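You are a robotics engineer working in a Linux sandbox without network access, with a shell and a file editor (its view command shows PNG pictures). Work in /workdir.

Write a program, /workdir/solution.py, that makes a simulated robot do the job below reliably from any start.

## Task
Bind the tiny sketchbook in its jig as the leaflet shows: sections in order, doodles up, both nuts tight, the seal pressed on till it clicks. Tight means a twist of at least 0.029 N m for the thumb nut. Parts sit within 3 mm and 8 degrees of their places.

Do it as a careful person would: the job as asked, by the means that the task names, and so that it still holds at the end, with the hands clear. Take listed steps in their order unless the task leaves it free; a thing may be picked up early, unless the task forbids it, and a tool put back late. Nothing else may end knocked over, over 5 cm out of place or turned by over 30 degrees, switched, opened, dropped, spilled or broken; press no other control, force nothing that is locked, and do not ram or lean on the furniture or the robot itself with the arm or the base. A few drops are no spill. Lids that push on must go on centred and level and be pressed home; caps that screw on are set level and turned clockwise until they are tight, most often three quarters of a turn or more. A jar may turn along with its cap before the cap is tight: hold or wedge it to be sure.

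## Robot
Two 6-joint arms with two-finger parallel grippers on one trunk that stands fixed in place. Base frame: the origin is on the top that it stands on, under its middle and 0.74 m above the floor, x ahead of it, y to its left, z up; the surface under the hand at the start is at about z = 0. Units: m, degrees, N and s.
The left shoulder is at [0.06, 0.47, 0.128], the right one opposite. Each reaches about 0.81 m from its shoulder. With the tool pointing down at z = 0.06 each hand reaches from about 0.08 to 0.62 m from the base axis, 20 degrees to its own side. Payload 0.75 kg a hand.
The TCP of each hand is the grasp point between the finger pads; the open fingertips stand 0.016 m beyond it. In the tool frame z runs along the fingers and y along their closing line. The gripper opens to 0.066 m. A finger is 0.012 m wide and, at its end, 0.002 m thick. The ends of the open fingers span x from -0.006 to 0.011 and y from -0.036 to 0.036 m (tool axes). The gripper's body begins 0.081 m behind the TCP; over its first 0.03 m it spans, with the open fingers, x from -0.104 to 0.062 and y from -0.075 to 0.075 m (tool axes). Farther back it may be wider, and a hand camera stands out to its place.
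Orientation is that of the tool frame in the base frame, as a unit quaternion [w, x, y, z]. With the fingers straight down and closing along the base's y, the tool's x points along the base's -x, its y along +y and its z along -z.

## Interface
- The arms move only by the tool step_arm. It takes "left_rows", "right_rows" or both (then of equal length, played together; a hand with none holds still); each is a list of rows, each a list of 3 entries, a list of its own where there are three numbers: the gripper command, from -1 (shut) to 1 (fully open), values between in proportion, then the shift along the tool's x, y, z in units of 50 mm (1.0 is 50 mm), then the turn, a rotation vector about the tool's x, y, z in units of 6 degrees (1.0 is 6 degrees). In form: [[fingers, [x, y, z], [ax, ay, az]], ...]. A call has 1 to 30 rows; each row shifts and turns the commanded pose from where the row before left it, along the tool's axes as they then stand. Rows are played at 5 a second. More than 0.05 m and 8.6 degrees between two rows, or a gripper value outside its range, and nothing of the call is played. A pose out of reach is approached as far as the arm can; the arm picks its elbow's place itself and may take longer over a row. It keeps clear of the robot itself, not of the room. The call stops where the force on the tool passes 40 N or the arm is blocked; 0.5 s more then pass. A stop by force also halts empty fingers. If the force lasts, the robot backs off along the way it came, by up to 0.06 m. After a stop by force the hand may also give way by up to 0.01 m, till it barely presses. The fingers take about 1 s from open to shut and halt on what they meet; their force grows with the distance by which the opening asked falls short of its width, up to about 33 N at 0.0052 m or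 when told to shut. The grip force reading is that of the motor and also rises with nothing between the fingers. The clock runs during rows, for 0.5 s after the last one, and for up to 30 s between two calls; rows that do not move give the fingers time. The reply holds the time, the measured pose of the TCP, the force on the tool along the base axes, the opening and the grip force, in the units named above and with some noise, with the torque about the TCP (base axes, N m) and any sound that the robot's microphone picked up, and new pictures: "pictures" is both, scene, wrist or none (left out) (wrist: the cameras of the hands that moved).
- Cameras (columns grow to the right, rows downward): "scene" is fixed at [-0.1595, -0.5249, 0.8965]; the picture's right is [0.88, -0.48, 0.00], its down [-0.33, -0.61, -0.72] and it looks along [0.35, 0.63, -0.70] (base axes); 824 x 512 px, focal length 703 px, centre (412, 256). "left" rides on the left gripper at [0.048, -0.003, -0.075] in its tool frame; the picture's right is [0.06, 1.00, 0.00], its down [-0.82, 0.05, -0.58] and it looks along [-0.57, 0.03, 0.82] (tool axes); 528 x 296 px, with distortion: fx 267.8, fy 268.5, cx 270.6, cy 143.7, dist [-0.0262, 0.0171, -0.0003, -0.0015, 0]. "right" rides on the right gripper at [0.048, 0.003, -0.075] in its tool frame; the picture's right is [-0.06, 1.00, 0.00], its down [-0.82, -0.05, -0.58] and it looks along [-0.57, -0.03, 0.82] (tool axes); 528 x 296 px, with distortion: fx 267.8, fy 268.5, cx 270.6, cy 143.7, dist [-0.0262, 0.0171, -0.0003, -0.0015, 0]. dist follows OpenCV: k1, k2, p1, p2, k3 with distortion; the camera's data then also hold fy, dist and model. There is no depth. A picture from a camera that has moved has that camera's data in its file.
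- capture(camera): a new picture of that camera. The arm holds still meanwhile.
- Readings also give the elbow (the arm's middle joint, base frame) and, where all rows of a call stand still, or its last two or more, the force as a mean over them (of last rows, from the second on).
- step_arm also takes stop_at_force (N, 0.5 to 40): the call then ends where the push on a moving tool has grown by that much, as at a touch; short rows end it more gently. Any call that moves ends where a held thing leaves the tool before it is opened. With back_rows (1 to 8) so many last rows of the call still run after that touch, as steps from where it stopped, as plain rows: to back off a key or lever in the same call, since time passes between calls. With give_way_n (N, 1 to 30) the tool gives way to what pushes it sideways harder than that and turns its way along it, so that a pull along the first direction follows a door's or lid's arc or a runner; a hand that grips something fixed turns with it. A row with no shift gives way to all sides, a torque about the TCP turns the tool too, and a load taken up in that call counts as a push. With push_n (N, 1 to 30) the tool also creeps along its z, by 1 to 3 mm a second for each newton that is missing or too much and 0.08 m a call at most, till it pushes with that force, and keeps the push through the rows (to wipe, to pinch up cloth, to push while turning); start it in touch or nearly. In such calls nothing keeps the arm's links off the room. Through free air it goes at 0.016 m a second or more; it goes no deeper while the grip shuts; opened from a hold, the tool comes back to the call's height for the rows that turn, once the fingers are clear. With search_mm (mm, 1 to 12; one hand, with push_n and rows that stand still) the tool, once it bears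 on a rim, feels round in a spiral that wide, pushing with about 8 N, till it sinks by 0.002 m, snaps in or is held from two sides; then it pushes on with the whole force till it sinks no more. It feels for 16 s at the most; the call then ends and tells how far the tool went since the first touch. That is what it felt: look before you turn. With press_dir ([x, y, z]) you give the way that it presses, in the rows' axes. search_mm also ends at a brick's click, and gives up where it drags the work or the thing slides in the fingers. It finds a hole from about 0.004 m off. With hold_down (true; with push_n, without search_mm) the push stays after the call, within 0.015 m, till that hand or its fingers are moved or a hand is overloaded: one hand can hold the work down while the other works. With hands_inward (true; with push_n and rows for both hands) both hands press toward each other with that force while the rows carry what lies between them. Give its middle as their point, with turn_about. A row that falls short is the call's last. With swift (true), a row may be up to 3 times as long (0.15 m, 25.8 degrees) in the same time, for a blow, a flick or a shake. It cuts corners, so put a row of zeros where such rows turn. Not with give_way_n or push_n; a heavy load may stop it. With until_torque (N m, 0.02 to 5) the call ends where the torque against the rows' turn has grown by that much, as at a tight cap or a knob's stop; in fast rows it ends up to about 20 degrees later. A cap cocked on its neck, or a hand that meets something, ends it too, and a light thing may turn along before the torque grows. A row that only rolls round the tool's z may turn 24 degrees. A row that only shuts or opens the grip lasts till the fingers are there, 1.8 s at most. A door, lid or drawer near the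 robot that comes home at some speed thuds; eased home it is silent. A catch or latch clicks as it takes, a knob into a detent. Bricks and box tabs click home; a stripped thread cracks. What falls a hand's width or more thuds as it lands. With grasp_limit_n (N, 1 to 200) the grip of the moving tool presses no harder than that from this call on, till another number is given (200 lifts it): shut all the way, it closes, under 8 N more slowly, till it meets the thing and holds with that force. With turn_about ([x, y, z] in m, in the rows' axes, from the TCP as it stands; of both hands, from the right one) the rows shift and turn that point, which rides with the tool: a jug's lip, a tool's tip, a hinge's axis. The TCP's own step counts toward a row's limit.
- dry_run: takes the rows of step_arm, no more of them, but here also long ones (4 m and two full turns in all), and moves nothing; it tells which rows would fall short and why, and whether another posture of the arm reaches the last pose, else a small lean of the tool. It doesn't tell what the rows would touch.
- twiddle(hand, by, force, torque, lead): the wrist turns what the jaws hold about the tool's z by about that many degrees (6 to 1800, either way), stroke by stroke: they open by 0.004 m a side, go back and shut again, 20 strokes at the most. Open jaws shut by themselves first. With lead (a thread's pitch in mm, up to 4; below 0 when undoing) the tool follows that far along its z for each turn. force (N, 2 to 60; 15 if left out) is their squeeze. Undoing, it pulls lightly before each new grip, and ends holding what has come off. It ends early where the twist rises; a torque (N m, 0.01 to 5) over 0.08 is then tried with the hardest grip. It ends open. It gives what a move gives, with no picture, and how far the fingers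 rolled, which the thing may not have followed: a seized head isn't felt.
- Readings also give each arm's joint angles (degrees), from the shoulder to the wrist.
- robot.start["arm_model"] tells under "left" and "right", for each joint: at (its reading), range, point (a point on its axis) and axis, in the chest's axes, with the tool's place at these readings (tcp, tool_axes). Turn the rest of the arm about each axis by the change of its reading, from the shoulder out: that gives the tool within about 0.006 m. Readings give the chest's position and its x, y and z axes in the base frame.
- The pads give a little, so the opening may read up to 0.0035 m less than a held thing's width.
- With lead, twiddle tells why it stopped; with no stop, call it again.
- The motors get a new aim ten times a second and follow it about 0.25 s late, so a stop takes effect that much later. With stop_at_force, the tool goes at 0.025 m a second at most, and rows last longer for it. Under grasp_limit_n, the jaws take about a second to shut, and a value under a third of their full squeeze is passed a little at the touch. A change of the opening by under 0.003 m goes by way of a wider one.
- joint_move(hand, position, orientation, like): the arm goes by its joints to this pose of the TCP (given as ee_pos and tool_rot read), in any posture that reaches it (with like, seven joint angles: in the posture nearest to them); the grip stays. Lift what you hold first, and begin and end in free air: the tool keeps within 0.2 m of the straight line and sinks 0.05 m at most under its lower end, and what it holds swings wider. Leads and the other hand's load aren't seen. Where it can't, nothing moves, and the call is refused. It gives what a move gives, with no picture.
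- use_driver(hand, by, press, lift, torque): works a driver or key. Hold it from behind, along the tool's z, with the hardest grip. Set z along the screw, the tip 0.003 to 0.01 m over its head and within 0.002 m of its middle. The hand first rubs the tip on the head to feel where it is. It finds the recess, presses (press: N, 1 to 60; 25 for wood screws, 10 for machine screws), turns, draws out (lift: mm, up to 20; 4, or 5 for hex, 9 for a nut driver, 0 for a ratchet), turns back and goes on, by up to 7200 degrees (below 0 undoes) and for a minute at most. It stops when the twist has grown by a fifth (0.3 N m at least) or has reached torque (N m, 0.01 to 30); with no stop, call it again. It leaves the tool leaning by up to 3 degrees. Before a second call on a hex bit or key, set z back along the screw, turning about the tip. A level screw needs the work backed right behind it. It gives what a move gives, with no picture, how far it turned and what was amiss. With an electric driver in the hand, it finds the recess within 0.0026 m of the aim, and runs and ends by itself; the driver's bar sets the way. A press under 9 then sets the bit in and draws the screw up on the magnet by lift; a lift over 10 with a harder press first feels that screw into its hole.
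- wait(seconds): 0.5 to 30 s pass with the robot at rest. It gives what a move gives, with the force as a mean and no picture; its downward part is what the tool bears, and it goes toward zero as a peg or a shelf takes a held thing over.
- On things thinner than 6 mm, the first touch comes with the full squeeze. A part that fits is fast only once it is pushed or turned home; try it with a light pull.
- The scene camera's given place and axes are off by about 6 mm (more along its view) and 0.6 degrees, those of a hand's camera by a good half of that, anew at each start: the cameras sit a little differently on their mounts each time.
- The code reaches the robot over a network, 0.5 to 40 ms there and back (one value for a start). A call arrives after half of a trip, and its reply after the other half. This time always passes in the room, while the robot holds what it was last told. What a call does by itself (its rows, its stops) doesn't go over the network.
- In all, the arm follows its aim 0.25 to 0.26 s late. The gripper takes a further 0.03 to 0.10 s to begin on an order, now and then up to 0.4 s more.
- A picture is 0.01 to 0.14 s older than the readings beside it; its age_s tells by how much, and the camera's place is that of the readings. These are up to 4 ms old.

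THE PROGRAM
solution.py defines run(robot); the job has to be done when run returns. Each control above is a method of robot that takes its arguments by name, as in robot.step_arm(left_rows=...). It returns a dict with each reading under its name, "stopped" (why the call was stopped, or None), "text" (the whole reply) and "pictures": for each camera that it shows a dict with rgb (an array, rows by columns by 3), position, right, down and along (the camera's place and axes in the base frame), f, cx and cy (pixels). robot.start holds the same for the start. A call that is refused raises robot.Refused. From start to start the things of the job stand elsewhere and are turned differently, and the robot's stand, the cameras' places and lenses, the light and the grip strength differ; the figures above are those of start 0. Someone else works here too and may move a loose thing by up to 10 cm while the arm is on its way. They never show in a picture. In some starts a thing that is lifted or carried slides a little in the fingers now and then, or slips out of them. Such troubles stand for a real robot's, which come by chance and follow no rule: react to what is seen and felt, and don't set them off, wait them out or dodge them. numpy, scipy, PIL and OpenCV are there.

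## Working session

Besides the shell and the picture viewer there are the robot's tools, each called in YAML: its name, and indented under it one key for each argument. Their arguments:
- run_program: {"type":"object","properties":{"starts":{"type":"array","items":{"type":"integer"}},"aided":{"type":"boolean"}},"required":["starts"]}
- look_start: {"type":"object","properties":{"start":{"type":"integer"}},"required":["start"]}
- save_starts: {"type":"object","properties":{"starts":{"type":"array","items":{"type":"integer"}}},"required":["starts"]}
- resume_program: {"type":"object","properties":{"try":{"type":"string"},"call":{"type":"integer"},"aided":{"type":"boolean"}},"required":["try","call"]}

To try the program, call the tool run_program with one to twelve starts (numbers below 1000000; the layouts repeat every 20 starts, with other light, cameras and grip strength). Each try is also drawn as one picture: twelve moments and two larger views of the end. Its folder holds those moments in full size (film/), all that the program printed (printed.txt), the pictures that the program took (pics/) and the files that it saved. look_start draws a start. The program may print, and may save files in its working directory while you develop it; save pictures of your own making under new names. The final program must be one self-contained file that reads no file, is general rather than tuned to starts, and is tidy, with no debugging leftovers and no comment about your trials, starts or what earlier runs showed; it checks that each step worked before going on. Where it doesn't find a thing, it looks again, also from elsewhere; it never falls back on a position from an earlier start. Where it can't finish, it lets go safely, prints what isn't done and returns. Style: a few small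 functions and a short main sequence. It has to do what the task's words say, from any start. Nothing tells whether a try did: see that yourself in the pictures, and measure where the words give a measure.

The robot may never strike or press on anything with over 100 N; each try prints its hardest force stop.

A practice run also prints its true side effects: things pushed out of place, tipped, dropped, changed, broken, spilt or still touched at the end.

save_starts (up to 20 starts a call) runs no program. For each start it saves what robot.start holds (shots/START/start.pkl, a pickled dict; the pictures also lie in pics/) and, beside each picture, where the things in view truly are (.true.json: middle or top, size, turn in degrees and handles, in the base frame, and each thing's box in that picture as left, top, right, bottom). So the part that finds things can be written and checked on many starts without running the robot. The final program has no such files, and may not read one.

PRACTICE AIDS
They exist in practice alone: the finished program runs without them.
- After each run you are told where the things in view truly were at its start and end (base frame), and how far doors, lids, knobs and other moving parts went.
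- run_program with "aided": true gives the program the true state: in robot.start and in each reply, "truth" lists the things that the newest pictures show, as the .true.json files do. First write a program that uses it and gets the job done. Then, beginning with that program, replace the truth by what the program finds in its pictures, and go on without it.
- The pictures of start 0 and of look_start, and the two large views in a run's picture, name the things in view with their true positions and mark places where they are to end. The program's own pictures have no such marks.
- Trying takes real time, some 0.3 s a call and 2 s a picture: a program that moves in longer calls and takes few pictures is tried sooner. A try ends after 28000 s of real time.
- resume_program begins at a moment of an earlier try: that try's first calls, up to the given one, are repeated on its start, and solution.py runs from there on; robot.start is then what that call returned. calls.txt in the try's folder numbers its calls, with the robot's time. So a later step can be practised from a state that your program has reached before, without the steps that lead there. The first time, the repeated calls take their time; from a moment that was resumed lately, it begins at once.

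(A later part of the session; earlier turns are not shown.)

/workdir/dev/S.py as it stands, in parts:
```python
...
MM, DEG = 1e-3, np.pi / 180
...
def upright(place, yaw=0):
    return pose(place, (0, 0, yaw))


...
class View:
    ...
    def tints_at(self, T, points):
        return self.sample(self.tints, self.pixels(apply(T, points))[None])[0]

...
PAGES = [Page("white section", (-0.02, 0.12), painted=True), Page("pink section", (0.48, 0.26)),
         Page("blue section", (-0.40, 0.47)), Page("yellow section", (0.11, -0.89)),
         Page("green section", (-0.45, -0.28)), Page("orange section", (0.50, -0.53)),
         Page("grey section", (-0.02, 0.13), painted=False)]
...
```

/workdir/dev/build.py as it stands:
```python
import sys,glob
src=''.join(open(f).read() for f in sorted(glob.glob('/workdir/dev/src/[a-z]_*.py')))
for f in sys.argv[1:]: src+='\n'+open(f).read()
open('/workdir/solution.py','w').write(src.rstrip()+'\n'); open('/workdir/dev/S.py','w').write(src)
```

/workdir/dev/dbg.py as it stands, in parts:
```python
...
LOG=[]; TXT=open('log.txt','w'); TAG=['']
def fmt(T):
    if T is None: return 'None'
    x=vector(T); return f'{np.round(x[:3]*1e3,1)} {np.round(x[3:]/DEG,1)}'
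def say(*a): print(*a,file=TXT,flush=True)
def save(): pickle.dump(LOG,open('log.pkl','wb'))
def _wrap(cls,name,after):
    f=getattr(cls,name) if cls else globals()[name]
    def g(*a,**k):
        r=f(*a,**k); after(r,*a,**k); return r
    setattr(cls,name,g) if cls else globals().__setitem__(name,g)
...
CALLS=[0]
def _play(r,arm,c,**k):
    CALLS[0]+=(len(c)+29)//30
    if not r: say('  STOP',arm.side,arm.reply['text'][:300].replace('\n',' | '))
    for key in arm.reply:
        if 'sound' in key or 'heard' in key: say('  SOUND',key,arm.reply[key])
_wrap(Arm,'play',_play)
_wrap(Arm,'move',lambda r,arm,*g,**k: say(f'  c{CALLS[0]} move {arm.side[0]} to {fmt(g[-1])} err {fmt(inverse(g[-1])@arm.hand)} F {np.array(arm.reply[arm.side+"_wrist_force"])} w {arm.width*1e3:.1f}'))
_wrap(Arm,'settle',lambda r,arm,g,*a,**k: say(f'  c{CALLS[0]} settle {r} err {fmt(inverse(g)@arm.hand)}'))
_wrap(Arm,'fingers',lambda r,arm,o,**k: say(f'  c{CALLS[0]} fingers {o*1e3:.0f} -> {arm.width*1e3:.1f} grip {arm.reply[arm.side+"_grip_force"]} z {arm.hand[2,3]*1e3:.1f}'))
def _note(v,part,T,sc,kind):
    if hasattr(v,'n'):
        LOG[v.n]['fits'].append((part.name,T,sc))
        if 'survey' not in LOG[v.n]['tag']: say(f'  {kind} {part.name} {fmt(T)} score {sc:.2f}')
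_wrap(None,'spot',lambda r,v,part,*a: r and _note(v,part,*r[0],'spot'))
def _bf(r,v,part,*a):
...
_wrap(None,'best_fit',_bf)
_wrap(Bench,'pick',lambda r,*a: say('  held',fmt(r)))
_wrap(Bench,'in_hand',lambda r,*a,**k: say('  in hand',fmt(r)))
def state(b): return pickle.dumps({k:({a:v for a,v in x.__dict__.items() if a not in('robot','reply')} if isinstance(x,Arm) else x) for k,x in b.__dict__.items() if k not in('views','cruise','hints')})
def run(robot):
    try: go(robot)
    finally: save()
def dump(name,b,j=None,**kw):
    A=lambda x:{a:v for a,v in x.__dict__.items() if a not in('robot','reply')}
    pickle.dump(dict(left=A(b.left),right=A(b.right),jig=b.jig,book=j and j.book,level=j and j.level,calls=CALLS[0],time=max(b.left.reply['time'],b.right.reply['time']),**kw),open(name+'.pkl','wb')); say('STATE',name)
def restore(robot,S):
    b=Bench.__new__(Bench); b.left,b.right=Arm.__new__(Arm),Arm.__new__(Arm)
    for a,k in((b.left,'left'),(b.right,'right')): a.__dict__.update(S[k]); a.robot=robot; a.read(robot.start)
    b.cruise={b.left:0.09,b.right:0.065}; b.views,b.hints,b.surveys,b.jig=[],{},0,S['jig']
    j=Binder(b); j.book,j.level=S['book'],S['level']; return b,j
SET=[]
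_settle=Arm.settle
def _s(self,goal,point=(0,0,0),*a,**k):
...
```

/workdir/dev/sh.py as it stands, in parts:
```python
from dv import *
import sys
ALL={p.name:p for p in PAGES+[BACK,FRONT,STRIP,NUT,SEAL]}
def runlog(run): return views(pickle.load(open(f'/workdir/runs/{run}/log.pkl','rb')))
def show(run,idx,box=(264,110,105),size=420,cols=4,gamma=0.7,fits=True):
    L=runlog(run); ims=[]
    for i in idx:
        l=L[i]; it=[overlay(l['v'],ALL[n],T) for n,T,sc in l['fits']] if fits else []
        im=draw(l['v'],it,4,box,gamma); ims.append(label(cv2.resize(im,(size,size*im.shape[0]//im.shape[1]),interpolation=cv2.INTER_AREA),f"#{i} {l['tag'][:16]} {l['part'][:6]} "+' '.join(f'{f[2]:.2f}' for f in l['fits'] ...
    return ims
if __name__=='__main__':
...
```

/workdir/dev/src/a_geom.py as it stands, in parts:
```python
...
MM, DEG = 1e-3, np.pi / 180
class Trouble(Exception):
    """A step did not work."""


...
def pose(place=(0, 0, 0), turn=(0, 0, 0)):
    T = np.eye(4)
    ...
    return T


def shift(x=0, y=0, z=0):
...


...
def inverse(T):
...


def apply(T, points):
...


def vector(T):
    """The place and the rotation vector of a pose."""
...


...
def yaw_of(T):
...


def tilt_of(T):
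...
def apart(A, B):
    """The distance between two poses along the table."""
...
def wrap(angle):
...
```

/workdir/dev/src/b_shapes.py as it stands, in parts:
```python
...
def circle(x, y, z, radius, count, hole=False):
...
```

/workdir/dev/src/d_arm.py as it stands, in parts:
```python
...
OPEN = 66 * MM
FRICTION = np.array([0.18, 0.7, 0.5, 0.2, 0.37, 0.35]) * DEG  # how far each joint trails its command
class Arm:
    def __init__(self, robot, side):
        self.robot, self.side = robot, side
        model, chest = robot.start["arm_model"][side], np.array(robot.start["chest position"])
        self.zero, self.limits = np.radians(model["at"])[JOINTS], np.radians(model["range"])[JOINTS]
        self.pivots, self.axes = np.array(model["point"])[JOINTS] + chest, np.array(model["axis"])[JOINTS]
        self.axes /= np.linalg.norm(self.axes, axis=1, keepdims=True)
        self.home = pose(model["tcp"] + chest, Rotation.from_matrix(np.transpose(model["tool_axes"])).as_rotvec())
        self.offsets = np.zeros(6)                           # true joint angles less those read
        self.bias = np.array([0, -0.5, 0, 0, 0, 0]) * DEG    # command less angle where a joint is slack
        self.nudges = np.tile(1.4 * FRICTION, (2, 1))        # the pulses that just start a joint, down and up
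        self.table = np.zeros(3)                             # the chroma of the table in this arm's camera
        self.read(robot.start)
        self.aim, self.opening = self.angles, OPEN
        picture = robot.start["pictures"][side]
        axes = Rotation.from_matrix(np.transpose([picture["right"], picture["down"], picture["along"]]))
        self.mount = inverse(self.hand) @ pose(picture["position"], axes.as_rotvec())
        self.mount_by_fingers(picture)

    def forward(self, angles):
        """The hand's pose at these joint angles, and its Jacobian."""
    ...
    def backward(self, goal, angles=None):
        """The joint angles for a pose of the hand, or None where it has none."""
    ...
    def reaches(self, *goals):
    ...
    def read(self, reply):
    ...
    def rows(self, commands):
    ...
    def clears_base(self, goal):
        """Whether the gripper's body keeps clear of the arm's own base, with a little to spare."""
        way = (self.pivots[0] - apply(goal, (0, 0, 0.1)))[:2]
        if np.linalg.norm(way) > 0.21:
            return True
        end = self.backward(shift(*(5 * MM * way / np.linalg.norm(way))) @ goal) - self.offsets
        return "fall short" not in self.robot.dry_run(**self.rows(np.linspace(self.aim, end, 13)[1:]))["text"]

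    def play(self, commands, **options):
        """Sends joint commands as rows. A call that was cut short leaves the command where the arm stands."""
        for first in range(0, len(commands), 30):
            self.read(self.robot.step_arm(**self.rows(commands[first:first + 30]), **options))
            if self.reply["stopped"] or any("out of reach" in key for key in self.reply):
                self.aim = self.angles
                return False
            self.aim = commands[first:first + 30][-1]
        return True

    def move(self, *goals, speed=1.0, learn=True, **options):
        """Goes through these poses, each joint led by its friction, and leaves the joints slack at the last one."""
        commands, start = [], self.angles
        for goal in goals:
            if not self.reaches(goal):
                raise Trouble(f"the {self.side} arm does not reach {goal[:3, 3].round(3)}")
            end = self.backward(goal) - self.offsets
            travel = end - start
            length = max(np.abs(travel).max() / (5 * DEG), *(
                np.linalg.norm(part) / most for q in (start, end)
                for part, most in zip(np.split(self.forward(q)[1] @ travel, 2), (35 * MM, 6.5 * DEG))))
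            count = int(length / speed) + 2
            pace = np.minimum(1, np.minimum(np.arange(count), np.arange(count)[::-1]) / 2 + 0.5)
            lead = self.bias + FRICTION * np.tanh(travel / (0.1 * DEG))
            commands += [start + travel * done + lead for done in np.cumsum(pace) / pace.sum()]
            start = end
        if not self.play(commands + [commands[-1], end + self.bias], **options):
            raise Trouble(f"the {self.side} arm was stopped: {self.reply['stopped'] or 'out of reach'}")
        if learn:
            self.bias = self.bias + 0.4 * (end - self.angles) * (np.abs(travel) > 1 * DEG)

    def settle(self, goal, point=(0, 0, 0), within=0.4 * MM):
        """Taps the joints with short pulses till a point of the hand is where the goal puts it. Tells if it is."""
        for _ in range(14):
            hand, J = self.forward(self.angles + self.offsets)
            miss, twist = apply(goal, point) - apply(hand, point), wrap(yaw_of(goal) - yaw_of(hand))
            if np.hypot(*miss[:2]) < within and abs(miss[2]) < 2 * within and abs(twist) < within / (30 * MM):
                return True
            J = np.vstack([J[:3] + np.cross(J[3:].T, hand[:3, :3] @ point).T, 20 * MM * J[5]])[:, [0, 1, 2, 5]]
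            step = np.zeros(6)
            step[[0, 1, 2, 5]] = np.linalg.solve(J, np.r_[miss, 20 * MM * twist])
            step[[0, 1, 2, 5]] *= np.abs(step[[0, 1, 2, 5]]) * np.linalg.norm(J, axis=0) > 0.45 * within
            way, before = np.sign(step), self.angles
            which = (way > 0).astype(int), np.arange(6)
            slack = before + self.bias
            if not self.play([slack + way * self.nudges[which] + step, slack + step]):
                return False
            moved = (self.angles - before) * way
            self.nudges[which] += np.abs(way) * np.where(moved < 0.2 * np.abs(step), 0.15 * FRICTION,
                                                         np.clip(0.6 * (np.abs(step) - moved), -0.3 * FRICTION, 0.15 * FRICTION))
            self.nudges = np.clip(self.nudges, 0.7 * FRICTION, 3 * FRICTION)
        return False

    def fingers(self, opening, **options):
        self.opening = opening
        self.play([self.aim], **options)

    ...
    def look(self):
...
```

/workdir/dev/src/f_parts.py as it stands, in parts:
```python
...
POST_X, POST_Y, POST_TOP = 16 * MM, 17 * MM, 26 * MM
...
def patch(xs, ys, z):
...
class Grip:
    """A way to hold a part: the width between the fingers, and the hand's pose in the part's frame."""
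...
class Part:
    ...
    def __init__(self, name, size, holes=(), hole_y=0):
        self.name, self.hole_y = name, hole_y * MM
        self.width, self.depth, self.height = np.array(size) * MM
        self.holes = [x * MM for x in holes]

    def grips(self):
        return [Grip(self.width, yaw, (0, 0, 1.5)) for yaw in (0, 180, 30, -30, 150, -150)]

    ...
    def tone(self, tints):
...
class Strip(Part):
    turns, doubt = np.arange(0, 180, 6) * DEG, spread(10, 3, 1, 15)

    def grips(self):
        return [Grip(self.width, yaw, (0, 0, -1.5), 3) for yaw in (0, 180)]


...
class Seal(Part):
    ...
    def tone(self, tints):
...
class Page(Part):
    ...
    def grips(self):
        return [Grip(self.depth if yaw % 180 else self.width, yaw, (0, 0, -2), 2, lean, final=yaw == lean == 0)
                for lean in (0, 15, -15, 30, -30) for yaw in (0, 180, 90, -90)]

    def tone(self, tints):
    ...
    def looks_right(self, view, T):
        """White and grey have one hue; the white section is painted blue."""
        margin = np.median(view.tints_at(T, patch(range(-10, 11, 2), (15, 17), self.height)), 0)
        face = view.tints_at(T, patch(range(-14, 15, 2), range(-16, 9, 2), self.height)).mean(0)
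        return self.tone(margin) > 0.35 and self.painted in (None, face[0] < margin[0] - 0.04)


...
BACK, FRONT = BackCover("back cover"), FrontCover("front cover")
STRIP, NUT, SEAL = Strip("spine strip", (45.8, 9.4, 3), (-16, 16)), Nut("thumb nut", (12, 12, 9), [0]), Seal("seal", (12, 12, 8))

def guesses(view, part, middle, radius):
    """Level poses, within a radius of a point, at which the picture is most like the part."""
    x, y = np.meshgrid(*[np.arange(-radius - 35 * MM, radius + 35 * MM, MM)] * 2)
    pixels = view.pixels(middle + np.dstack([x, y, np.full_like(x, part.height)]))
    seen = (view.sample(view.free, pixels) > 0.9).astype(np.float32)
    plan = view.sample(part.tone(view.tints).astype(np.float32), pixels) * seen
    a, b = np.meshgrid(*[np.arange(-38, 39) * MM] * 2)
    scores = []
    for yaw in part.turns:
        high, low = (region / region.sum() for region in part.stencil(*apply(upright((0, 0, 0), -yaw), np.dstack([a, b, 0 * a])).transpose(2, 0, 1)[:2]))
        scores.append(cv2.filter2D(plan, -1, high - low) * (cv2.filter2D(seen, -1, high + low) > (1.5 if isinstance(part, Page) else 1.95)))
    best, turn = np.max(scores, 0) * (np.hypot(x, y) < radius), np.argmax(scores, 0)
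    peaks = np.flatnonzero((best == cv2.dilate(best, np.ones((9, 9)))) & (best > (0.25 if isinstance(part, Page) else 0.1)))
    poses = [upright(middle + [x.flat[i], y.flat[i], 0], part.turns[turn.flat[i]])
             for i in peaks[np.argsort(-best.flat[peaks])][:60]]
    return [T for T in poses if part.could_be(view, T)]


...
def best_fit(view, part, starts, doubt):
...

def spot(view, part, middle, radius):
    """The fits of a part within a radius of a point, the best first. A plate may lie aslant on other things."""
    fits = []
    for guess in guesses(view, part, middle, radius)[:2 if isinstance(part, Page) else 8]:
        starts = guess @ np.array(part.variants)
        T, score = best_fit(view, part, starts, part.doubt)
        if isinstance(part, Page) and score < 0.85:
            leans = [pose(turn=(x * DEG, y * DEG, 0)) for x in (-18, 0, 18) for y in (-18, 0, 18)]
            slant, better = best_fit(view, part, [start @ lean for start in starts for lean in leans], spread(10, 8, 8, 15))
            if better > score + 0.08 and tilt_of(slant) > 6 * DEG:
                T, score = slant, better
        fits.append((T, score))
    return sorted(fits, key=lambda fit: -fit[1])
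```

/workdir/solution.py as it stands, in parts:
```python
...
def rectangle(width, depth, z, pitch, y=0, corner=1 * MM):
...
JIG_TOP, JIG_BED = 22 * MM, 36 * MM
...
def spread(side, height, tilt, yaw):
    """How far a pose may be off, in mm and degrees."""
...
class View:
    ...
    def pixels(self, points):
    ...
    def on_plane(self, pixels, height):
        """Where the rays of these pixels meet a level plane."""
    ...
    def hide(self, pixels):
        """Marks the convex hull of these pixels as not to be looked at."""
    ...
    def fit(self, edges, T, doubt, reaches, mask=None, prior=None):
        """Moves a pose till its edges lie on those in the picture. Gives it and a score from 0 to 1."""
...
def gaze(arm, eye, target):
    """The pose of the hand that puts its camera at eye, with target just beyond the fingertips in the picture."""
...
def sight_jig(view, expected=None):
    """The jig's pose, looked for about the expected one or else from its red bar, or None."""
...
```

View /workdir/tmp/a.png

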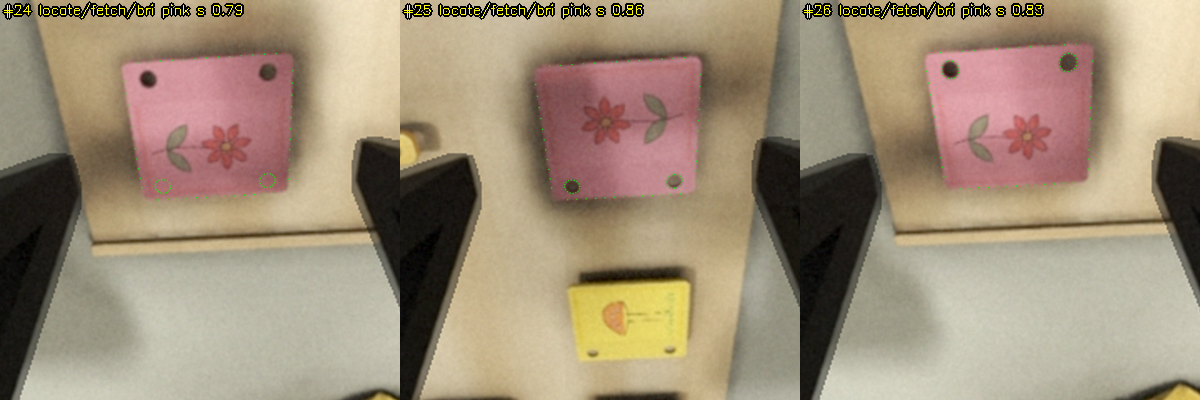

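```bash
cd /workdir/dev && cp -r src src_bak1 && cat > t21.py <<'E'
from sh import *
def contrast(v,p,T):
    out=[]
    for x in p.holes:
        inner,ring=(v.tints_at(T,circle(x,p.hole_y,p.height,r*MM,8)[:,:3]) for r in (1.0,3.4))
        out.append(np.linalg.norm(inner-np.median(ring,0),axis=1).mean())
    return np.array(out)
R={}
for run in ('013_start1','013_start8','011_start0','011_start1'):
    L=runlog(run)
    for i,l in enumerate(L):
        for n,T,sc in l['fits']:
            p=ALL[n]
            if p in PAGES and sc>0.5:
                k=l['tag'].split('/')[0]; R.setdefault(k,[]).append((contrast(l['v'],p,T).max(),contrast(l['v'],p,T@upright((0,0,0),np.pi)).max(),contrast(l['v'],p,T@upright((0,0,0),np.pi/2)).min()))
for k,r in R.items(): r=np.array(r); print(k,'\n',np.sort(r[:,0]).round(2),'\n',np.sort(r[:,1]).round(2))
E
python t21.py
```

```text
survey 
 [0.04 0.54 0.55 0.61 0.61 0.66 0.78 0.82 0.86 1.01 1.13 1.23 1.23 1.24 1.29 1.45 1.47 1.48 1.58 1.6  1.61 1.69 1.96] 
 [0.02 0.03 0.03 0.03 0.03 0.03 0.04 0.04 0.04 0.04 0.04 0.04 0.04 0.05 0.05 0.06 0.16 0.17 0.21 0.26 0.37 0.67 1.23]
locate 
 [0.05 0.93 1.04 1.17 1.22 1.23 1.24 1.27 1.5  1.57 1.6  1.66 1.82 1.83 2.21 2.21 2.33 2.39 2.43 2.48 2.53 2.6  2.61 2.82] 
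 [0.03 0.03 0.04 0.04 0.04 0.04 0.04 0.05 0.05 0.05 0.06 0.06 0.07 0.07 0.09 0.1  0.1  0.1  0.11 0.37 0.46 0.5  0.52 1.82]
in_hand 
 [0.43 0.57 0.64 0.65 0.66 0.75 0.77 0.79 0.79 0.8  0.8  0.89 0.9  0.92 0.94 0.95 1.02 1.05 1.08 1.1  1.31 1.35 1.37 1.45 1.47 1.48 1.49 1.57 1.91 1.92 1.94 1.97 2.41] 
 [0.05 0.06 0.06 0.06 0.06 0.06 0.06 0.06 0.07 0.07 0.07 0.07 0.07 0.07 0.07 0.07 0.07 0.08 0.08 0.08 0.09 0.09 0.1  0.1  0.41 0.41 0.44 0.5  0.52 0.54 0.56 0.57 0.62]
inspect 
 [0.52 0.61 0.67 0.8  0.84 0.85 1.56] 
 [0.03 0.04 0.05 0.05 0.06 0.06 0.37]
go 
 [0.73 0.74 0.8  0.82 0.84 0.84] 
 [0.03 0.04 0.04 0.05 0.43 0.47]
```

```bash
cd /workdir/dev && python - <<'E'
import re
p='src/f_parts.py'; s=open(p).read()
s=s.replace('''        """White and grey have one hue; the white section is painted blue."""
        margin = np.median(view.tints_at(T, patch(range(-10, 11, 2), (15, 17), self.height)), 0)
        face = view.tints_at(T, patch(range(-14, 15, 2), range(-16, 9, 2), self.height)).mean(0)
        return self.tone(margin) > 0.35 and self.painted in (None, face[0] < margin[0] - 0.04)
''','''        """Its colour and its holes must show. White and grey have one hue, but the white section is painted blue."""
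        margin = np.median(view.tints_at(T, patch(range(-10, 11, 2), (15, 17), self.height)), 0)
        face = view.tints_at(T, patch(range(-14, 15, 2), range(-16, 9, 2), self.height)).mean(0)
        holes = view.tints_at(T, patch((-17, -16, -15, 15, 16, 17), (15.3, 16.7), self.height))
        return (self.tone(margin) > 0.35 and np.linalg.norm(holes - margin, axis=1).mean() > 0.3
                and self.painted in (None, face[0] < margin[0] - 0.04))
''')
s=s.replace('''        return [Grip(self.depth if yaw % 180 else self.width, yaw, (0, 0, -2), 2, lean, final=yaw == lean == 0)
                for lean in (0, 15, -15, 30, -30) for yaw in (0, 180, 90, -90)]
''','''        return [Grip(self.depth if yaw % 180 else self.width, yaw, (0, 0, z), back, lean, yaw == lean == 0 and back == 2)
                for z in (-2, 0.3) for lean in (0, 15, -15, 30, -30) for back in (2, 15, -7) for yaw in (0, 180, 90, -90)]
''')
s=s.replace("turns, doubt = np.arange(0, 180, 6) * DEG, spread(10, 3, 1, 15)","turns, doubt = np.arange(0, 180, 6) * DEG, spread(10, 6, 1, 15)")
s=s.replace('''        return [Grip(self.width, yaw, (0, 0, -1.5), 3) for yaw in (0, 180)]
''','''        return ([Grip(self.width, yaw, (0, 0, z), 3) for z in (-1.5, 0.3) for yaw in (0, 180)]
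                + [Grip(self.depth, yaw, (x, 0, 0.3), 4, final=False) for x in (0, -12, 12) for yaw in (90, -90)])
''')
s=s.replace("for yaw in (0, 180, 30, -30, 150, -150)]","for yaw in range(0, 360, 30)]")
open(p,'w').write(s)

p='src/d_arm.py'; s=open(p).read()
s=s.replace("        self.aim, self.opening = self.angles, OPEN\n","        self.aim, self.opening, self.held = self.angles, OPEN, None\n")
s=s.replace("shift(*(5 * MM * way","shift(*(12 * MM * way")
a=s.index("    def settle("); b=s.index("    def fingers(")
s=s[:a]+'''    def settle(self, goal, point=(0, 0, 0), within=0.4 * MM):
        """Taps the joints with short pulses till a point of the hand is where the goal puts it."""
        for _ in range(16):
            hand, J = self.forward(self.angles + self.offsets)
            miss = np.r_[apply(goal, point) - apply(hand, point), vector(goal @ inverse(hand))[3:]]
            allowed = within * np.array([1, 1, 2, 1 / 0.02, 1 / 0.02, 1 / 0.03])
            if np.hypot(*miss[:2]) < within and np.all(np.abs(miss) < allowed):
                return
            J[:3] += np.cross(J[3:].T, hand[:3, :3] @ point).T
            miss[3:5] -= np.clip(miss[3:5], -0.5 * allowed[3], 0.5 * allowed[3])
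            step = np.linalg.solve(J, miss)
            step *= np.abs(step) * np.linalg.norm(J / allowed[:, None], axis=0) > 0.4
            way, before = np.sign(step), self.angles
            which, slack = ((way > 0).astype(int), np.arange(6)), before + self.bias
            self.play([slack + way * self.nudges[which] + step, slack + step])
            short = np.abs(step) - (self.angles - before) * way
            change = np.where(short > 0.8 * np.abs(step), 0.15, np.clip(0.6 * short / FRICTION, -0.3, 0.15))
            self.nudges[which] = np.clip(self.nudges[which] + np.abs(way) * change * FRICTION, 0.7 * FRICTION, 3 * FRICTION)

'''+s[b:]
a=s.index("    def play("); b=s.index("    def move(")
s=s[:a]+'''    def play(self, commands, **options):
        """Sends joint commands as rows. A call that was cut short leaves the command where the arm stands."""
        for first in range(0, len(commands), 30):
            self.read(self.robot.step_arm(**self.rows(commands[first:first + 30]), **options))
            if self.reply["stopped"] or any("out of reach" in key for key in self.reply):
                self.aim = self.angles
                raise Trouble(f"the {self.side} arm was stopped: {self.reply['stopped'] or 'out of reach'}")
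            self.aim = commands[first:first + 30][-1]

'''+s[b:]
s=s.replace('''        if not self.play(commands + [commands[-1], end + self.bias], **options):
            raise Trouble(f"the {self.side} arm was stopped: {self.reply['stopped'] or 'out of reach'}")
''','''        self.play(commands + [commands[-1], end + self.bias], **options)
''')
open(p,'w').write(s)
E
cat > src/g_bench.py <<'E'
# ---------------------------------------------------------------- finding and fetching

HANDOVER = np.array([0.14, 0.05, 0])
PEDESTAL = 15 * MM
SUPPORTS = np.array([0, 6, 12, 22]) * MM  # table, board, small pedestal, jig


def survey_pose(x, y):
    return upright((x, y, 0.2), np.pi / 2) @ pose(turn=(15 * DEG, 0, 0))


def at_height(T, z):
    return upright((T[0, 3], T[1, 3], z), yaw_of(T))


def finger_points(grip):
    """Points of the room that the fingers take up and sweep through, in the hand's frame."""
    return np.array([[side * x, y, z] for z in np.arange(0, 41, 5) * MM for side in (1, -1)
                     for x in np.linspace(grip.span / 2 - MM, grip.opening / 2 + 2 * MM + 0.43 * z, 5)
                     for y in np.linspace(-MM - 0.34 * z, 9 * MM + 0.21 * z, 5)])


def crossing(eyes, points):
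    """The point nearest to the rays from these eyes through these points."""
    rays = [(point - eye) / np.linalg.norm(point - eye) for eye, point in zip(eyes, points)]
    across = [np.eye(3) - np.outer(ray, ray) for ray in rays]
    return np.linalg.solve(sum(across), sum(A @ eye for A, eye in zip(across, eyes)))


class Bench:
    """Both arms, the jig with the book in it, and what is known about where the parts lie."""

    def __init__(self, robot):
        self.left, self.right = Arm(robot, "left"), Arm(robot, "right")
        self.jig = self.book = None   # the book's frame is that of the back cover
        self.level = 0                # the height of the stack over the jig's bed
        self.areas, self.surveys = [], 0
        self.hint = None              # where the wanted part was last
        self.taken = []               # places of nuts that are on their posts
        self.failed = []              # poses of a hand in which it got nothing

    def over_jig(self, points, margin=0):
        return np.all(np.abs(apply(inverse(self.jig), points)[..., :2]) < np.array([55, 70]) * MM + margin, -1)

    def blocked(self, points):
        """Whether one of these points lies in the jig, its corner guides or the stack."""
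        x, y, z = apply(inverse(self.jig), points).T / MM
        guides = (np.abs(np.abs(x) - 24) < 7) & (np.abs(np.abs(y) - 21) < 7) & (z < 40.5)
        stack = (np.abs(x) < 24) & (np.abs(y) < 21) & (z < (JIG_BED + self.level) / MM - 1)
        posts = (np.hypot(np.abs(x) - 16, y - 17) < 4) & (z < 62) & (self.level > 0)
        return np.any(guides | stack | posts | self.over_jig(points, 2 * MM) & (z < JIG_TOP / MM - 2.5))

    def route(self, arm, goal):
        """Up, across and down to a pose, no higher than the way needs."""
        height = 0.08
        if self.jig is not None and arm.reaches(goal):
            way = [arm.forward(q)[0][:3, 3] for q in np.linspace(arm.angles + arm.offsets, arm.backward(goal), 16)]
            height = 0.08 if np.any(self.over_jig(way, 25 * MM)) else 0.05
        legs = [at_height(T, height) for T in (arm.hand, goal) if T[2, 3] < height - 10 * MM]
        return [leg for leg in legs if arm.reaches(leg)] + [goal]

    def travel(self, arm, goal):
        """Takes a hand to a pose. The other hand makes room first."""
        other, side = (self.right, -1) if arm is self.left else (self.left, 1)
        if side * (other.hand[1, 3] - goal[1, 3]) < 0.26 and apart(other.hand, goal) < 0.34:
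            away = [upright((0.28, goal[1, 3] + side * 0.29, 0.11), yaw) for yaw in (yaw_of(other.hand), np.pi / 2)]
            other.move(*self.route(other, away[0] if other.reaches(away[0]) else away[1]))
        arm.move(*self.route(arm, goal))

    def look_from(self, arm, goal):
        arm.opening = OPEN
        self.travel(arm, goal)
        return arm.look()

    def find_jig(self):
        for y in (0.16, 0.08, 0.24, 0.32, 0.0):
            jig = sight_jig(self.look_from(self.left, survey_pose(0.22, y)))
            if jig is not None:
                return at_height(jig, 0)
        raise Trouble("the jig is not to be seen")

    def calibrate(self):
        """Looks at the jig from several sides, to learn its place, the arms' errors and the table's colour."""
        jig, sightings = self.find_jig(), []
        eyes = {self.left: apply(jig, [(-0.02, -0.07, 0.18), (-0.09, 0, 0.2), (-0.07, 0.1, 0.17), (0.06, 0.04, 0.21),
                                       (0, 0.075, 0.17)]),
                self.right: [(0.36, -0.1, 0.28), (0.28, -0.06, 0.22), (0.15, 0, 0.24), (0.2, -0.06, 0.31)]}
        for arm in eyes:
            tints = []
            for goal in filter(arm.reaches, [gaze(arm, eye, jig[:3, 3] + (0, 0, JIG_TOP)) for eye in eyes[arm]]):
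                view = self.look_from(arm, goal)
                seen = sight_jig(view, jig)
                if seen is not None:
                    sightings.append((arm, arm.angles, inverse(view.camera) @ seen))
                    around = rectangle(0.15, 0.17, 0, 5 * MM)[:, :3]
                    tints.append(view.tints_at(seen, around)[view.seen(view.pixels(apply(seen, around)))])
            if len(tints) < 2:
                raise Trouble(f"the {arm.side} camera does not find the jig")
            arm.table = np.median(np.vstack(tints), 0)
        self.jig = calibrate(list(eyes), sightings, jig)
        self.book = self.jig @ shift(z=JIG_BED)

    def scan(self, arm, x, y):
        """Takes a picture from high up. Gives the areas in it to be searched: the table, the jig and the stack."""
        view = self.look_from(arm, survey_pose(x, y))
        middle = view.on_plane([view.centre], 0.013)[0]
        on_jig = [(view, apply(self.jig, (0, 0, z)), radius) for z, radius in ((JIG_TOP, 0.09), (JIG_BED + self.level, 0.04))]
        return [(view, middle, 0.2)] + on_jig * bool(self.over_jig(middle, 0.08))

    def survey(self):
        """Takes new pictures of the whole table, each time from somewhat different places."""
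        x, dy = [(0.2, 0), (0.17, 0.065), (0.26, -0.03)][self.surveys % 3]
        self.surveys += 1
        stands = [(self.right, x + 0.03, y) for y in (-0.06, -0.2)] + [(self.left, x, y) for y in (0.51, 0.37, 0.23, 0.09)]
        self.areas = [area for arm, x, y in stands for area in self.scan(arm, x, y + dy)]

    def look_around(self, T):
        x, y = np.clip(T[:2, 3] - (0.06, 0), (0.12, -0.3), (0.3, 0.55))
        self.areas[:0] = self.scan(self.left if y > 0 else self.right, max(x, 0.2) if abs(y) > 0.27 else x, y)

    def places(self, part):
        """Where a part may lie: where it was last, where it shows well, where it shows faintly; then all anew."""
        hint, self.hint = self.hint, None
        if hint is not None:
            yield hint
            self.look_around(hint)
        for attempt in range(3):
            if attempt or not self.areas:
                self.survey()
            tried, faint = [], []
            is_new = lambda T: T[0, 3] < self.jig[0, 3] + 0.2 and all(apart(T, S) > 0.015 for S in tried + self.taken)
            for area in list(self.areas):
                for T, score in spot(part, *area):
                    if score > 0.7 and is_new(T):
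                        tried.append(T)
                        yield T
                    elif score > 0.2:
                        faint.append((T, score))
            for T, _ in sorted(faint, key=lambda fit: -fit[1]):
                if is_new(T) and len(tried) < 3 + attempt:
                    tried.append(T)
                    yield T

    def choose(self, part, T):
        """An arm that can take the part, and its grip. The left arm does the binding, so it comes first."""
        def rank(option):
            arm, grip = option
            grasp = T @ grip.pose
            failures = sum(np.all(np.abs(vector(inverse(S) @ grasp)) < spread(6, 6, 10, 20)) for S in self.failed)
            awkward = abs(wrap(yaw_of(grasp) - (0 if arm is self.left else np.pi))) * (not isinstance(part, Page))
            return failures, 0 if arm is self.left and grip.final else 1 if arm is self.right else 2, not grip.final, awkward

        for arm, grip in sorted([(arm, grip) for arm in (self.left, self.right) for grip in part.grips()], key=rank):
            grasp = T @ grip.pose
            if (tilt_of(grasp) < 40 * DEG and arm.reaches(grasp, grasp @ shift(y=3 * MM, z=40 * MM))
                    and not self.blocked(apply(grasp, finger_points(grip))) and arm.clears_base(grasp)):
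                return arm, grip
        return None, None

    def sight(self, arm, part, T, stand):
        """Looks from close by for a part that should be about there. Gives its pose, or None."""
        lowest, highest = (JIG_TOP, 0.06) if self.over_jig(T[:3, 3]) else (0, PEDESTAL)
        middle, eyes, tops = np.r_[T[:2, 3], np.clip(T[2, 3], lowest, highest)], [], []
        for aside in (20 * MM, -10 * MM) if part.round else (0,):
            view = self.look_from(arm, stand @ shift(x=aside) if arm.reaches(stand @ shift(x=aside)) else stand)
            fits = [T for T, score in spot(part, view, middle, 0.02 if eyes else 0.05)
                    if score > 0.35 and all(apart(T, S) > 0.01 for S in self.taken)]
            if not fits:
                return None
            middle = fits[0][:3, 3]
            eyes.append(view.camera[:3, 3])
            tops.append(apply(fits[0], (0, 0, part.height)))
        return shift(*crossing(eyes, tops) - (0, 0, part.height)) if part.round else fits[0]

    def locate(self, part):
        """Brings an open hand over the part. Gives the arm, its grip and the part's pose."""
        for T in self.places(part):
            arm, grip = self.choose(part, T)
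            for _ in range(3):
                if arm is None:
                    break
                aim, looker = T @ grip.pose, arm
                T = self.sight(arm, part, T, aim @ shift(y=3 * MM, z=35 * MM))
                arm, grip = (None, None) if T is None else self.choose(part, T)
                if arm is looker and np.all(np.abs(vector(inverse(aim) @ T @ grip.pose)) < spread(10, 15, 12, 15)):
                    return arm, grip, T
        raise Lost(f"the {part.name} is not to be found")

    def pick(self, arm, grip, T):
        """Takes the part at this pose."""
        grasp, arm.opening, self.hint = T @ grip.pose, grip.opening, T
        self.failed.append(grasp)
        arm.move(grasp @ shift(z=20 * MM), grasp, speed=0.3, learn=False)
        if grip.span < 20 * MM:
            arm.settle(grasp, within=0.7 * MM)
        arm.fingers(0, grasp_limit_n=10)
        if abs(arm.width - grip.span + 0.5 * MM) > 2.5 * MM:
            raise Trouble("the fingers closed on something else or on nothing")
        arm.held, self.hint = shift(0, *(inverse(arm.hand) @ grasp)[1:3, 3]) @ inverse(grip.pose), None
        self.failed.pop()
        for view, _, _ in self.areas:
            view.hide(view.pixels(apply(T, circle(0, 0, 5 * MM, 10 * MM, 8)[:, :3])))
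        arm.move(shift(z=20 * MM) @ grasp, speed=0.4, learn=False)

    def let_go(self, arm, rise=25 * MM):
        arm.fingers(min(OPEN, arm.width + 12 * MM))
        arm.held = None
        arm.move(shift(z=rise) @ arm.hand, speed=0.4, learn=False)

    def relay(self, arm):
        """Sets the held part down on the table, where the left arm can take it the way it needs to."""
        goals = [upright(HANDOVER, yaw * DEG) @ inverse(arm.held) for yaw in (0, 45, -45, 90, -90, 135, -135, 180)]
        goal = next((goal for goal in goals if arm.reaches(goal, shift(z=50 * MM) @ goal)), goals[0])
        self.travel(arm, shift(z=25 * MM) @ goal)
        arm.move(shift(z=max(0, -0.5 * MM - goal[2, 3])) @ goal, speed=0.25, learn=False)
        self.hint = at_height(arm.hand @ arm.held, 0)
        self.let_go(arm)

    def fetch(self, part):
        """Gets the part into the left hand."""
        for _ in range(4):
            arm, grip, T = self.locate(part)
            self.pick(arm, grip, T)
            if arm is self.left and grip.final:
                return
            self.relay(arm)
        raise Trouble(f"the {part.name} could not be taken the right way")

    def recover(self):
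        """Empties the hands after a step that failed, and looks where a part that slipped out has got to."""
        for arm in (self.left, self.right):
            if arm.held is not None:
                arm.fingers(0)
                if arm.width > 1.5 * MM:
                    arm.move(shift(z=12 * MM) @ arm.hand, speed=0.2, learn=False)
                    self.relay(arm)
                else:
                    arm.held = None
                    self.look_around(arm.hand)
            elif arm.hand[2, 3] < 0.07:
                self.let_go(arm)
E
cat > src/h_job.py <<'E'
# ---------------------------------------------------------------- binding

def measure(bench, part):
    """Looks how the part sits in the left hand."""
    arm = bench.left
    view, T = arm.look(), arm.hand @ arm.held
    if part.round:
        T, score = best_fit(view, part, T @ np.array(part.variants), spread(3, 0.3, 0.1, 0.01))
    else:
        T, score = best_fit(view, part, [T @ pose(turn=(x * DEG, 0, 0)) for x in (0, 8, 16, -8)], spread(3, 1.5, 4, 3))
    if score < 0.35:
        raise Trouble(f"the {part.name} has shifted in the fingers")
    arm.held = inverse(arm.hand) @ T


def enter(bench, part, goal, depth):
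    """Lines the held part up just over a pose, then dips it with the shoulder, which moves it least aside."""
    arm = bench.left
    bench.travel(arm, shift(z=10 * MM) @ goal @ inverse(arm.held))
    measure(bench, part)
    angles = arm.backward(goal @ inverse(arm.held))
    up = np.eye(6)[1] / arm.forward(angles)[1][2, 1]
    over = arm.forward(angles + 2.5 * MM * up)[0]
    arm.move(over, speed=0.2)
    arm.settle(over, apply(arm.held, (0, part.hole_y, 0)))
    arm.move(arm.forward(arm.angles + arm.offsets - (2.5 * MM + depth) * up)[0], speed=0.06, learn=False)


def inspect(bench):
    """Looks at the book from over the posts."""
    return bench.look_from(bench.left, bench.book @ shift(y=6 * MM, z=POST_TOP + 10 * MM))


def check(bench, part, goal, allowed):
    """Makes sure that a part lies where it should. Gives its pose."""
    view = inspect(bench)
    leans = [pose(turn=(x * DEG, y * DEG, 0)) for x, y in ((0, 0), (5, 0), (-5, 0), (0, 5), (0, -5))]
    T, score = best_fit(view, part, goal @ np.array(leans), spread(3, 1.5, 3, 3))
    if score < 0.4 or np.any(np.abs(vector(inverse(goal) @ T)) > allowed):
        bench.hint = T
        raise Trouble(f"the {part.name} does not lie in its place")
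    return T


def lay_cover(bench, part):
    arm, bed = bench.left, bench.jig @ shift(z=JIG_BED)
    enter(bench, part, bed @ shift(z=4 * MM), 4 * MM)
    bench.let_go(arm, 22 * MM)
    bench.book = at_height(check(bench, part, bed, spread(2, 2, 3, 2.5)), JIG_BED)
    bench.level = part.height


def thread(bench, part):
    """Puts a part over both posts and lays it on the stack."""
    arm, on = bench.left, bench.book @ shift(y=POST_Y - part.hole_y)
    if arm.held[0, 0] < 0:
        on = on @ upright((0, 0, 0), np.pi)
    enter(bench, part, on @ shift(z=POST_TOP), 5 * MM)
    measure(bench, part)
    if apply(inverse(bench.book) @ arm.hand @ arm.held, (0, part.hole_y, 0))[2] > POST_TOP - 2 * MM:
        raise Trouble(f"the {part.name} missed the posts")
    arm.move(on @ shift(z=bench.level + max(0, arm.held[2, 3]) + 0.7 * MM) @ inverse(arm.held), speed=0.1, learn=False)
    bench.let_go(arm, POST_TOP - bench.level)
    check(bench, part, on @ shift(z=bench.level), spread(2.5, 3.5, 6, 5))
    bench.level += part.height


def install(bench, part, put):
    """Fetches a part and puts it in, and tries again if that fails."""
    for attempt in range(8):
        try:
            if attempt:
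                bench.recover()
            bench.fetch(part)
            return put(bench, part)
        except Trouble as trouble:
            print(f"{part.name}: {trouble}")
    raise Lost(f"the {part.name} could not be put in")
E
python - <<'E'
p='/workdir/dev/src/a_geom.py'; s=open(p).read()
s=s.replace('''    """A step did not work."""
''','''    """A step did not work, but may be tried again."""


class Lost(Exception):
    """The job cannot be finished."""
''');open(p,'w').write(s)
p='/workdir/dev/src/f_parts.py'; s=open(p).read()
s=s.replace("def guesses(view, part, middle","def guesses(part, view, middle").replace("def spot(view, part, middle","def spot(part, view, middle").replace("guesses(view, part, middle","guesses(part, view, middle")
s=s.replace("        self.holes = [x * MM for x in holes]\n","        self.holes, self.round = [x * MM for x in holes], size[0] == size[1]\n")
open(p,'w').write(s)
p='/workdir/dev/dbg.py'; s=open(p).read()
s=s.replace("lambda r,v,part,*a: r and _note","lambda r,part,v,*a: r and _note")
s=s.replace("_wrap(Bench,'pick',lambda r,*a: say('  held',fmt(r)))","_wrap(Bench,'pick',lambda r,b,arm,*a: say('  held',fmt(arm.held)))")
s=s.replace("_wrap(Bench,'in_hand',lambda r,*a,**k: say('  in hand',fmt(r)))","_wrap(None,'measure',lambda r,b,*a,**k: say('  in hand',fmt(b.left.held)))\n_wrap(Bench,'sight',lambda r,b,arm,part,*a: part.round and say('  sighted',fmt(r)))")
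a=s.index("def _play("); b=s.index("_wrap(Arm,'move'")
s=s[:a]+'''_read=Arm.read
def _r(arm,reply):
    _read(arm,reply)
    if reply is not arm.robot.start:
        CALLS[0]+=1
        if reply['stopped'] or any('out of reach' in k for k in reply): say('  STOP',arm.side,reply['stopped'],fmt(arm.hand),[(k,reply[k]) for k in reply if 'out of' in k])
        if 'heard' in reply: say('  SOUND',reply['heard'])
Arm.read=_r
_init=Trouble.__init__
Trouble.__init__=lambda s,*a:(say('TROUBLE',*a),_init(s,*a))[1]
'''+s[b:]
s=s.replace("if 'survey' not in LOG[v.n]['tag']:","if 'scan' not in LOG[v.n]['tag']:")
a=s.index("def state(b)"); b=s.index("SET=[]")
s=s[:a]+'''def run(robot):
    try: go(robot)
    except Exception as e:
        import traceback; say(traceback.format_exc()); print('END',repr(e))
    finally: save()
def dump(name,b,**kw):
    A=lambda x:{a:v for a,v in x.__dict__.items() if a not in('robot','reply','play')}
    pickle.dump(dict(left=A(b.left),right=A(b.right),bench={k:v for k,v in b.__dict__.items() if k not in('left','right','areas')},calls=CALLS[0],time=max(b.left.reply['time'],b.right.reply['time']),**kw),open(name+'.pkl','wb')); say('STATE',name,max(b.left.reply['time'],b.right.reply['time']))
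def restore(robot,S):
    b=Bench.__new__(Bench); b.left,b.right=Arm.__new__(Arm),Arm.__new__(Arm)
    for a,k in((b.left,'left'),(b.right,'right')): a.__dict__.update(S[k]); a.robot=robot; a.read(robot.start)
    b.__dict__.update(S['bench']); b.areas=[]; return b
'''+s[b:]
s=s.replace("settle {r} err","settle err")
open(p,'w').write(s)
E
cat > x2.py <<'E'
def go(robot):
    b=Bench(robot); L=b.left; b.calibrate(); say('jig',fmt(b.jig),L.offsets/DEG,b.right.offsets/DEG)
    install(b,BACK,lay_cover); dump('cover',b)
    for part in PAGES+[FRONT,STRIP]: install(b,part,thread); dump(part.name.split()[0],b)
    b.fetch(NUT); b.travel(L,b.book@shift(POST_X,POST_Y,POST_TOP+10*MM)@inverse(L.held)); measure(b,NUT); dump('nut',b)
E
python build.py dbg.py x2.py && python -c "import S" && python -m pyflakes ../solution.py | head
```

```text
python3.13: No module named pyflakes
```

run_program:
  starts: [0,1]

```text
start 0: the program ran to its end; ended at 659 s after 335 calls; force stops 0; side effects: bind nut0 is still touched; picture: runs/014_start0/film.png
truly, at the start (base frame, m): back cover middle [0.174, 0.239, 0.013], turned -176.0 degrees; page section middle [0.355, 0.429, 0.016], turned -86.0 degrees; page section middle [0.247, -0.146, 0.016], turned -95.0 degrees; page section middle [0.266, 0.501, 0.016], turned -86.0 degrees; page section middle [0.253, -0.068, 0.016], turned -95.0 degrees; page section middle [0.361, 0.351, 0.016], turned -86.0 degrees; page section middle [0.277, 0.345, 0.016], turned -86.0 degrees; page section middle [0.259, 0.01, 0.016], turned -95.0 degrees; front cover middle [0.343, 0.003, 0.018], turned -95.0 degrees; spine strip middle [0.331, -0.152, 0.017], turned -95.0 degrees; thumb nut middle [0.413, -0.021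, 0.017], turned -95.0 degrees; thumb nut middle [0.409, -0.08, 0.017], turned -95.0 degrees; round seal middle [0.404, -0.14, 0.016], turned -95.0 degrees; yellow t-shirt middle [0.311, -0.379, 0.037], its own corners (two of the hem, then the upper outer ends) [[0.23, -0.334, 0.002], [0.398, -0.31, 0.012], [0.376, -0.364, 0.001], [0.276, -0.38, 0.001]], the middle of its top edge [0.398, -0.439, 0.006], 19% lying open; binding parts board middle [0.345, 0.428, 0.008], turned -86.0 degrees; binding jig middle [0.31, 0.2, 0.02], turned -90.0 degrees
truly, at the end (base frame, m): back cover middle [0.311, 0.2, 0.049], turned -90.0 degrees; page section middle [0.311, 0.2, 0.039], turned -90.0 degrees; page section middle [0.311, 0.201, 0.04], turned -89.0 degrees; page section middle [0.311, 0.201, 0.042], turned -89.0 degrees; page section middle [0.311, 0.201, 0.044], turned -90.0 degrees; page section middle [0.311, 0.201, 0.045], turned -90.0 degrees; page section middle [0.311, 0.201, 0.047], turned -90.0 degrees; front cover middle [0.311, 0.2, 0.052], turned -90.0 degrees; spine strip middle [0.311, 0.217, 0.053], turned 91.0 degrees; thumb nut middle [0.327, 0.219, 0.08], turned -93.0 degrees; thumb nut middle [0.122, 0.114, 0.005], turned -98.0 degrees; binding jig middle [0.31, 0.2, 0.02], turned -90.0 degrees; yellow t-shirt middle [0.311, -0.379, 0.037], its own corners (two of the hem, then the upper outer ends) [[0.23, -0.334, 0.002], [0.398, -0.31, 0.012], [0.376, -0.364, 0.001], [0.276, -0.38, 0.001]], the middle of its top edge [0.398, -0.439, 0.006], 19% lying open; binding parts board middle [0.327, -0.074, 0.008], turned -95.0 degrees; binding parts board middle [0.345, 0.428, 0.008], turned -86.0 degrees; binding leaflet middle [0.62, 0.204, 0.133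], turned -92.0 degrees

start 1: the program ran to its end; ended at 794 s after 475 calls; force stops 0; side effects: bind front is still touched; picture: runs/014_start1/film.png
truly, at the start (base frame, m): back cover middle [0.412, 0.209, 0.013], turned -142.0 degrees; page section middle [0.372, 0.389, 0.016], turned -88.0 degrees; page section middle [0.281, -0.206, 0.016], turned -90.0 degrees; page section middle [0.286, 0.464, 0.016], turned -88.0 degrees; page section middle [0.28, -0.128, 0.016], turned -90.0 degrees; page section middle [0.374, 0.311, 0.016], turned -88.0 degrees; page section middle [0.29, 0.308, 0.016], turned -88.0 degrees; page section middle [0.28, -0.05, 0.016], turned -90.0 degrees; front cover middle [0.364, -0.049, 0.018], turned -90.0 degrees; spine strip middle [0.365, -0.205, 0.017], turned -90.0 degrees; thumb nut middle [0.436, -0.067, 0.017], turned -90.0 degrees; thumb nut middle [0.436, -0.127, 0.017], turned -90.0 degrees; round seal middle [0.437, -0.187, 0.016], turned -90.0 degrees; yellow t-shirt middle [0.311, -0.429, 0.037], its own corners (two of the hem, then the upper outer ends) [[0.23, -0.384, 0.002], [0.398, -0.36, 0.012], [0.376, -0.414, 0.001], [0.276, -0.43, 0.001]], the middle of its top edge [0.398, -0.489, 0.006], 19% lying open; binding parts board middle [0.362, 0.388, 0.008], turned -88.0 degrees; binding jig middle [0.31, 0.15, 0.02], turned -90.0 degrees
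truly, at the end (base frame, m): back cover middle [0.31, 0.151, 0.049], turned -90.0 degrees; page section middle [0.31, 0.151, 0.039], turned -89.0 degrees; page section middle [0.31, 0.151, 0.041], turned -89.0 degrees; page section middle [0.31, 0.151, 0.042], turned -89.0 degrees; page section middle [0.31, 0.151, 0.044], turned -89.0 degrees; page section middle [0.309, 0.151, 0.046], turned -89.0 degrees; page section middle [0.31, 0.151, 0.047], turned -89.0 degrees; page section middle [0.309, 0.151, 0.049], turned -89.0 degrees; front cover middle [0.309, 0.148, 0.062], turned -90.0 degrees; spine strip middle [0.365, -0.205, 0.017], turned -90.0 degrees; thumb nut middle [0.436, -0.127, 0.017], turned -90.0 degrees; binding jig middle [0.31, 0.15, 0.02], turned -90.0 degrees; binding parts board middle [0.354, -0.127, 0.008], turned -90.0 degrees; yellow t-shirt middle [0.311, -0.429, 0.037], its own corners (two of the hem, then the upper outer ends) [[0.23, -0.384, 0.002], [0.398, -0.36, 0.012], [0.376, -0.414, 0.001], [0.276, -0.43, 0.001]], the middle of its top edge [0.398, -0.489, 0.006], 19% lying open; binding parts board middle [0.362, 0.388, 0.008], turned -88.0 degrees; binding leaflet middle [0.627, 0.116, 0.133], turned -90.0 degrees
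front cover: the left arm was stopped: stopped in row 5 (left hand): the held thing left the tool; the commanded pose is now the measured one
front cover: the front cover missed the posts
front cover: the front cover missed the posts
front cover: the left arm was stopped: stopped in row 11 (left hand): the held thing left the tool; the commanded pose is now the measured one
front cover: the front cover missed the posts
front cover: the front cover missed the posts
front cover: the front cover missed the posts
front cover: the front cover missed the posts
END Lost('the front cover could not be put in')
```

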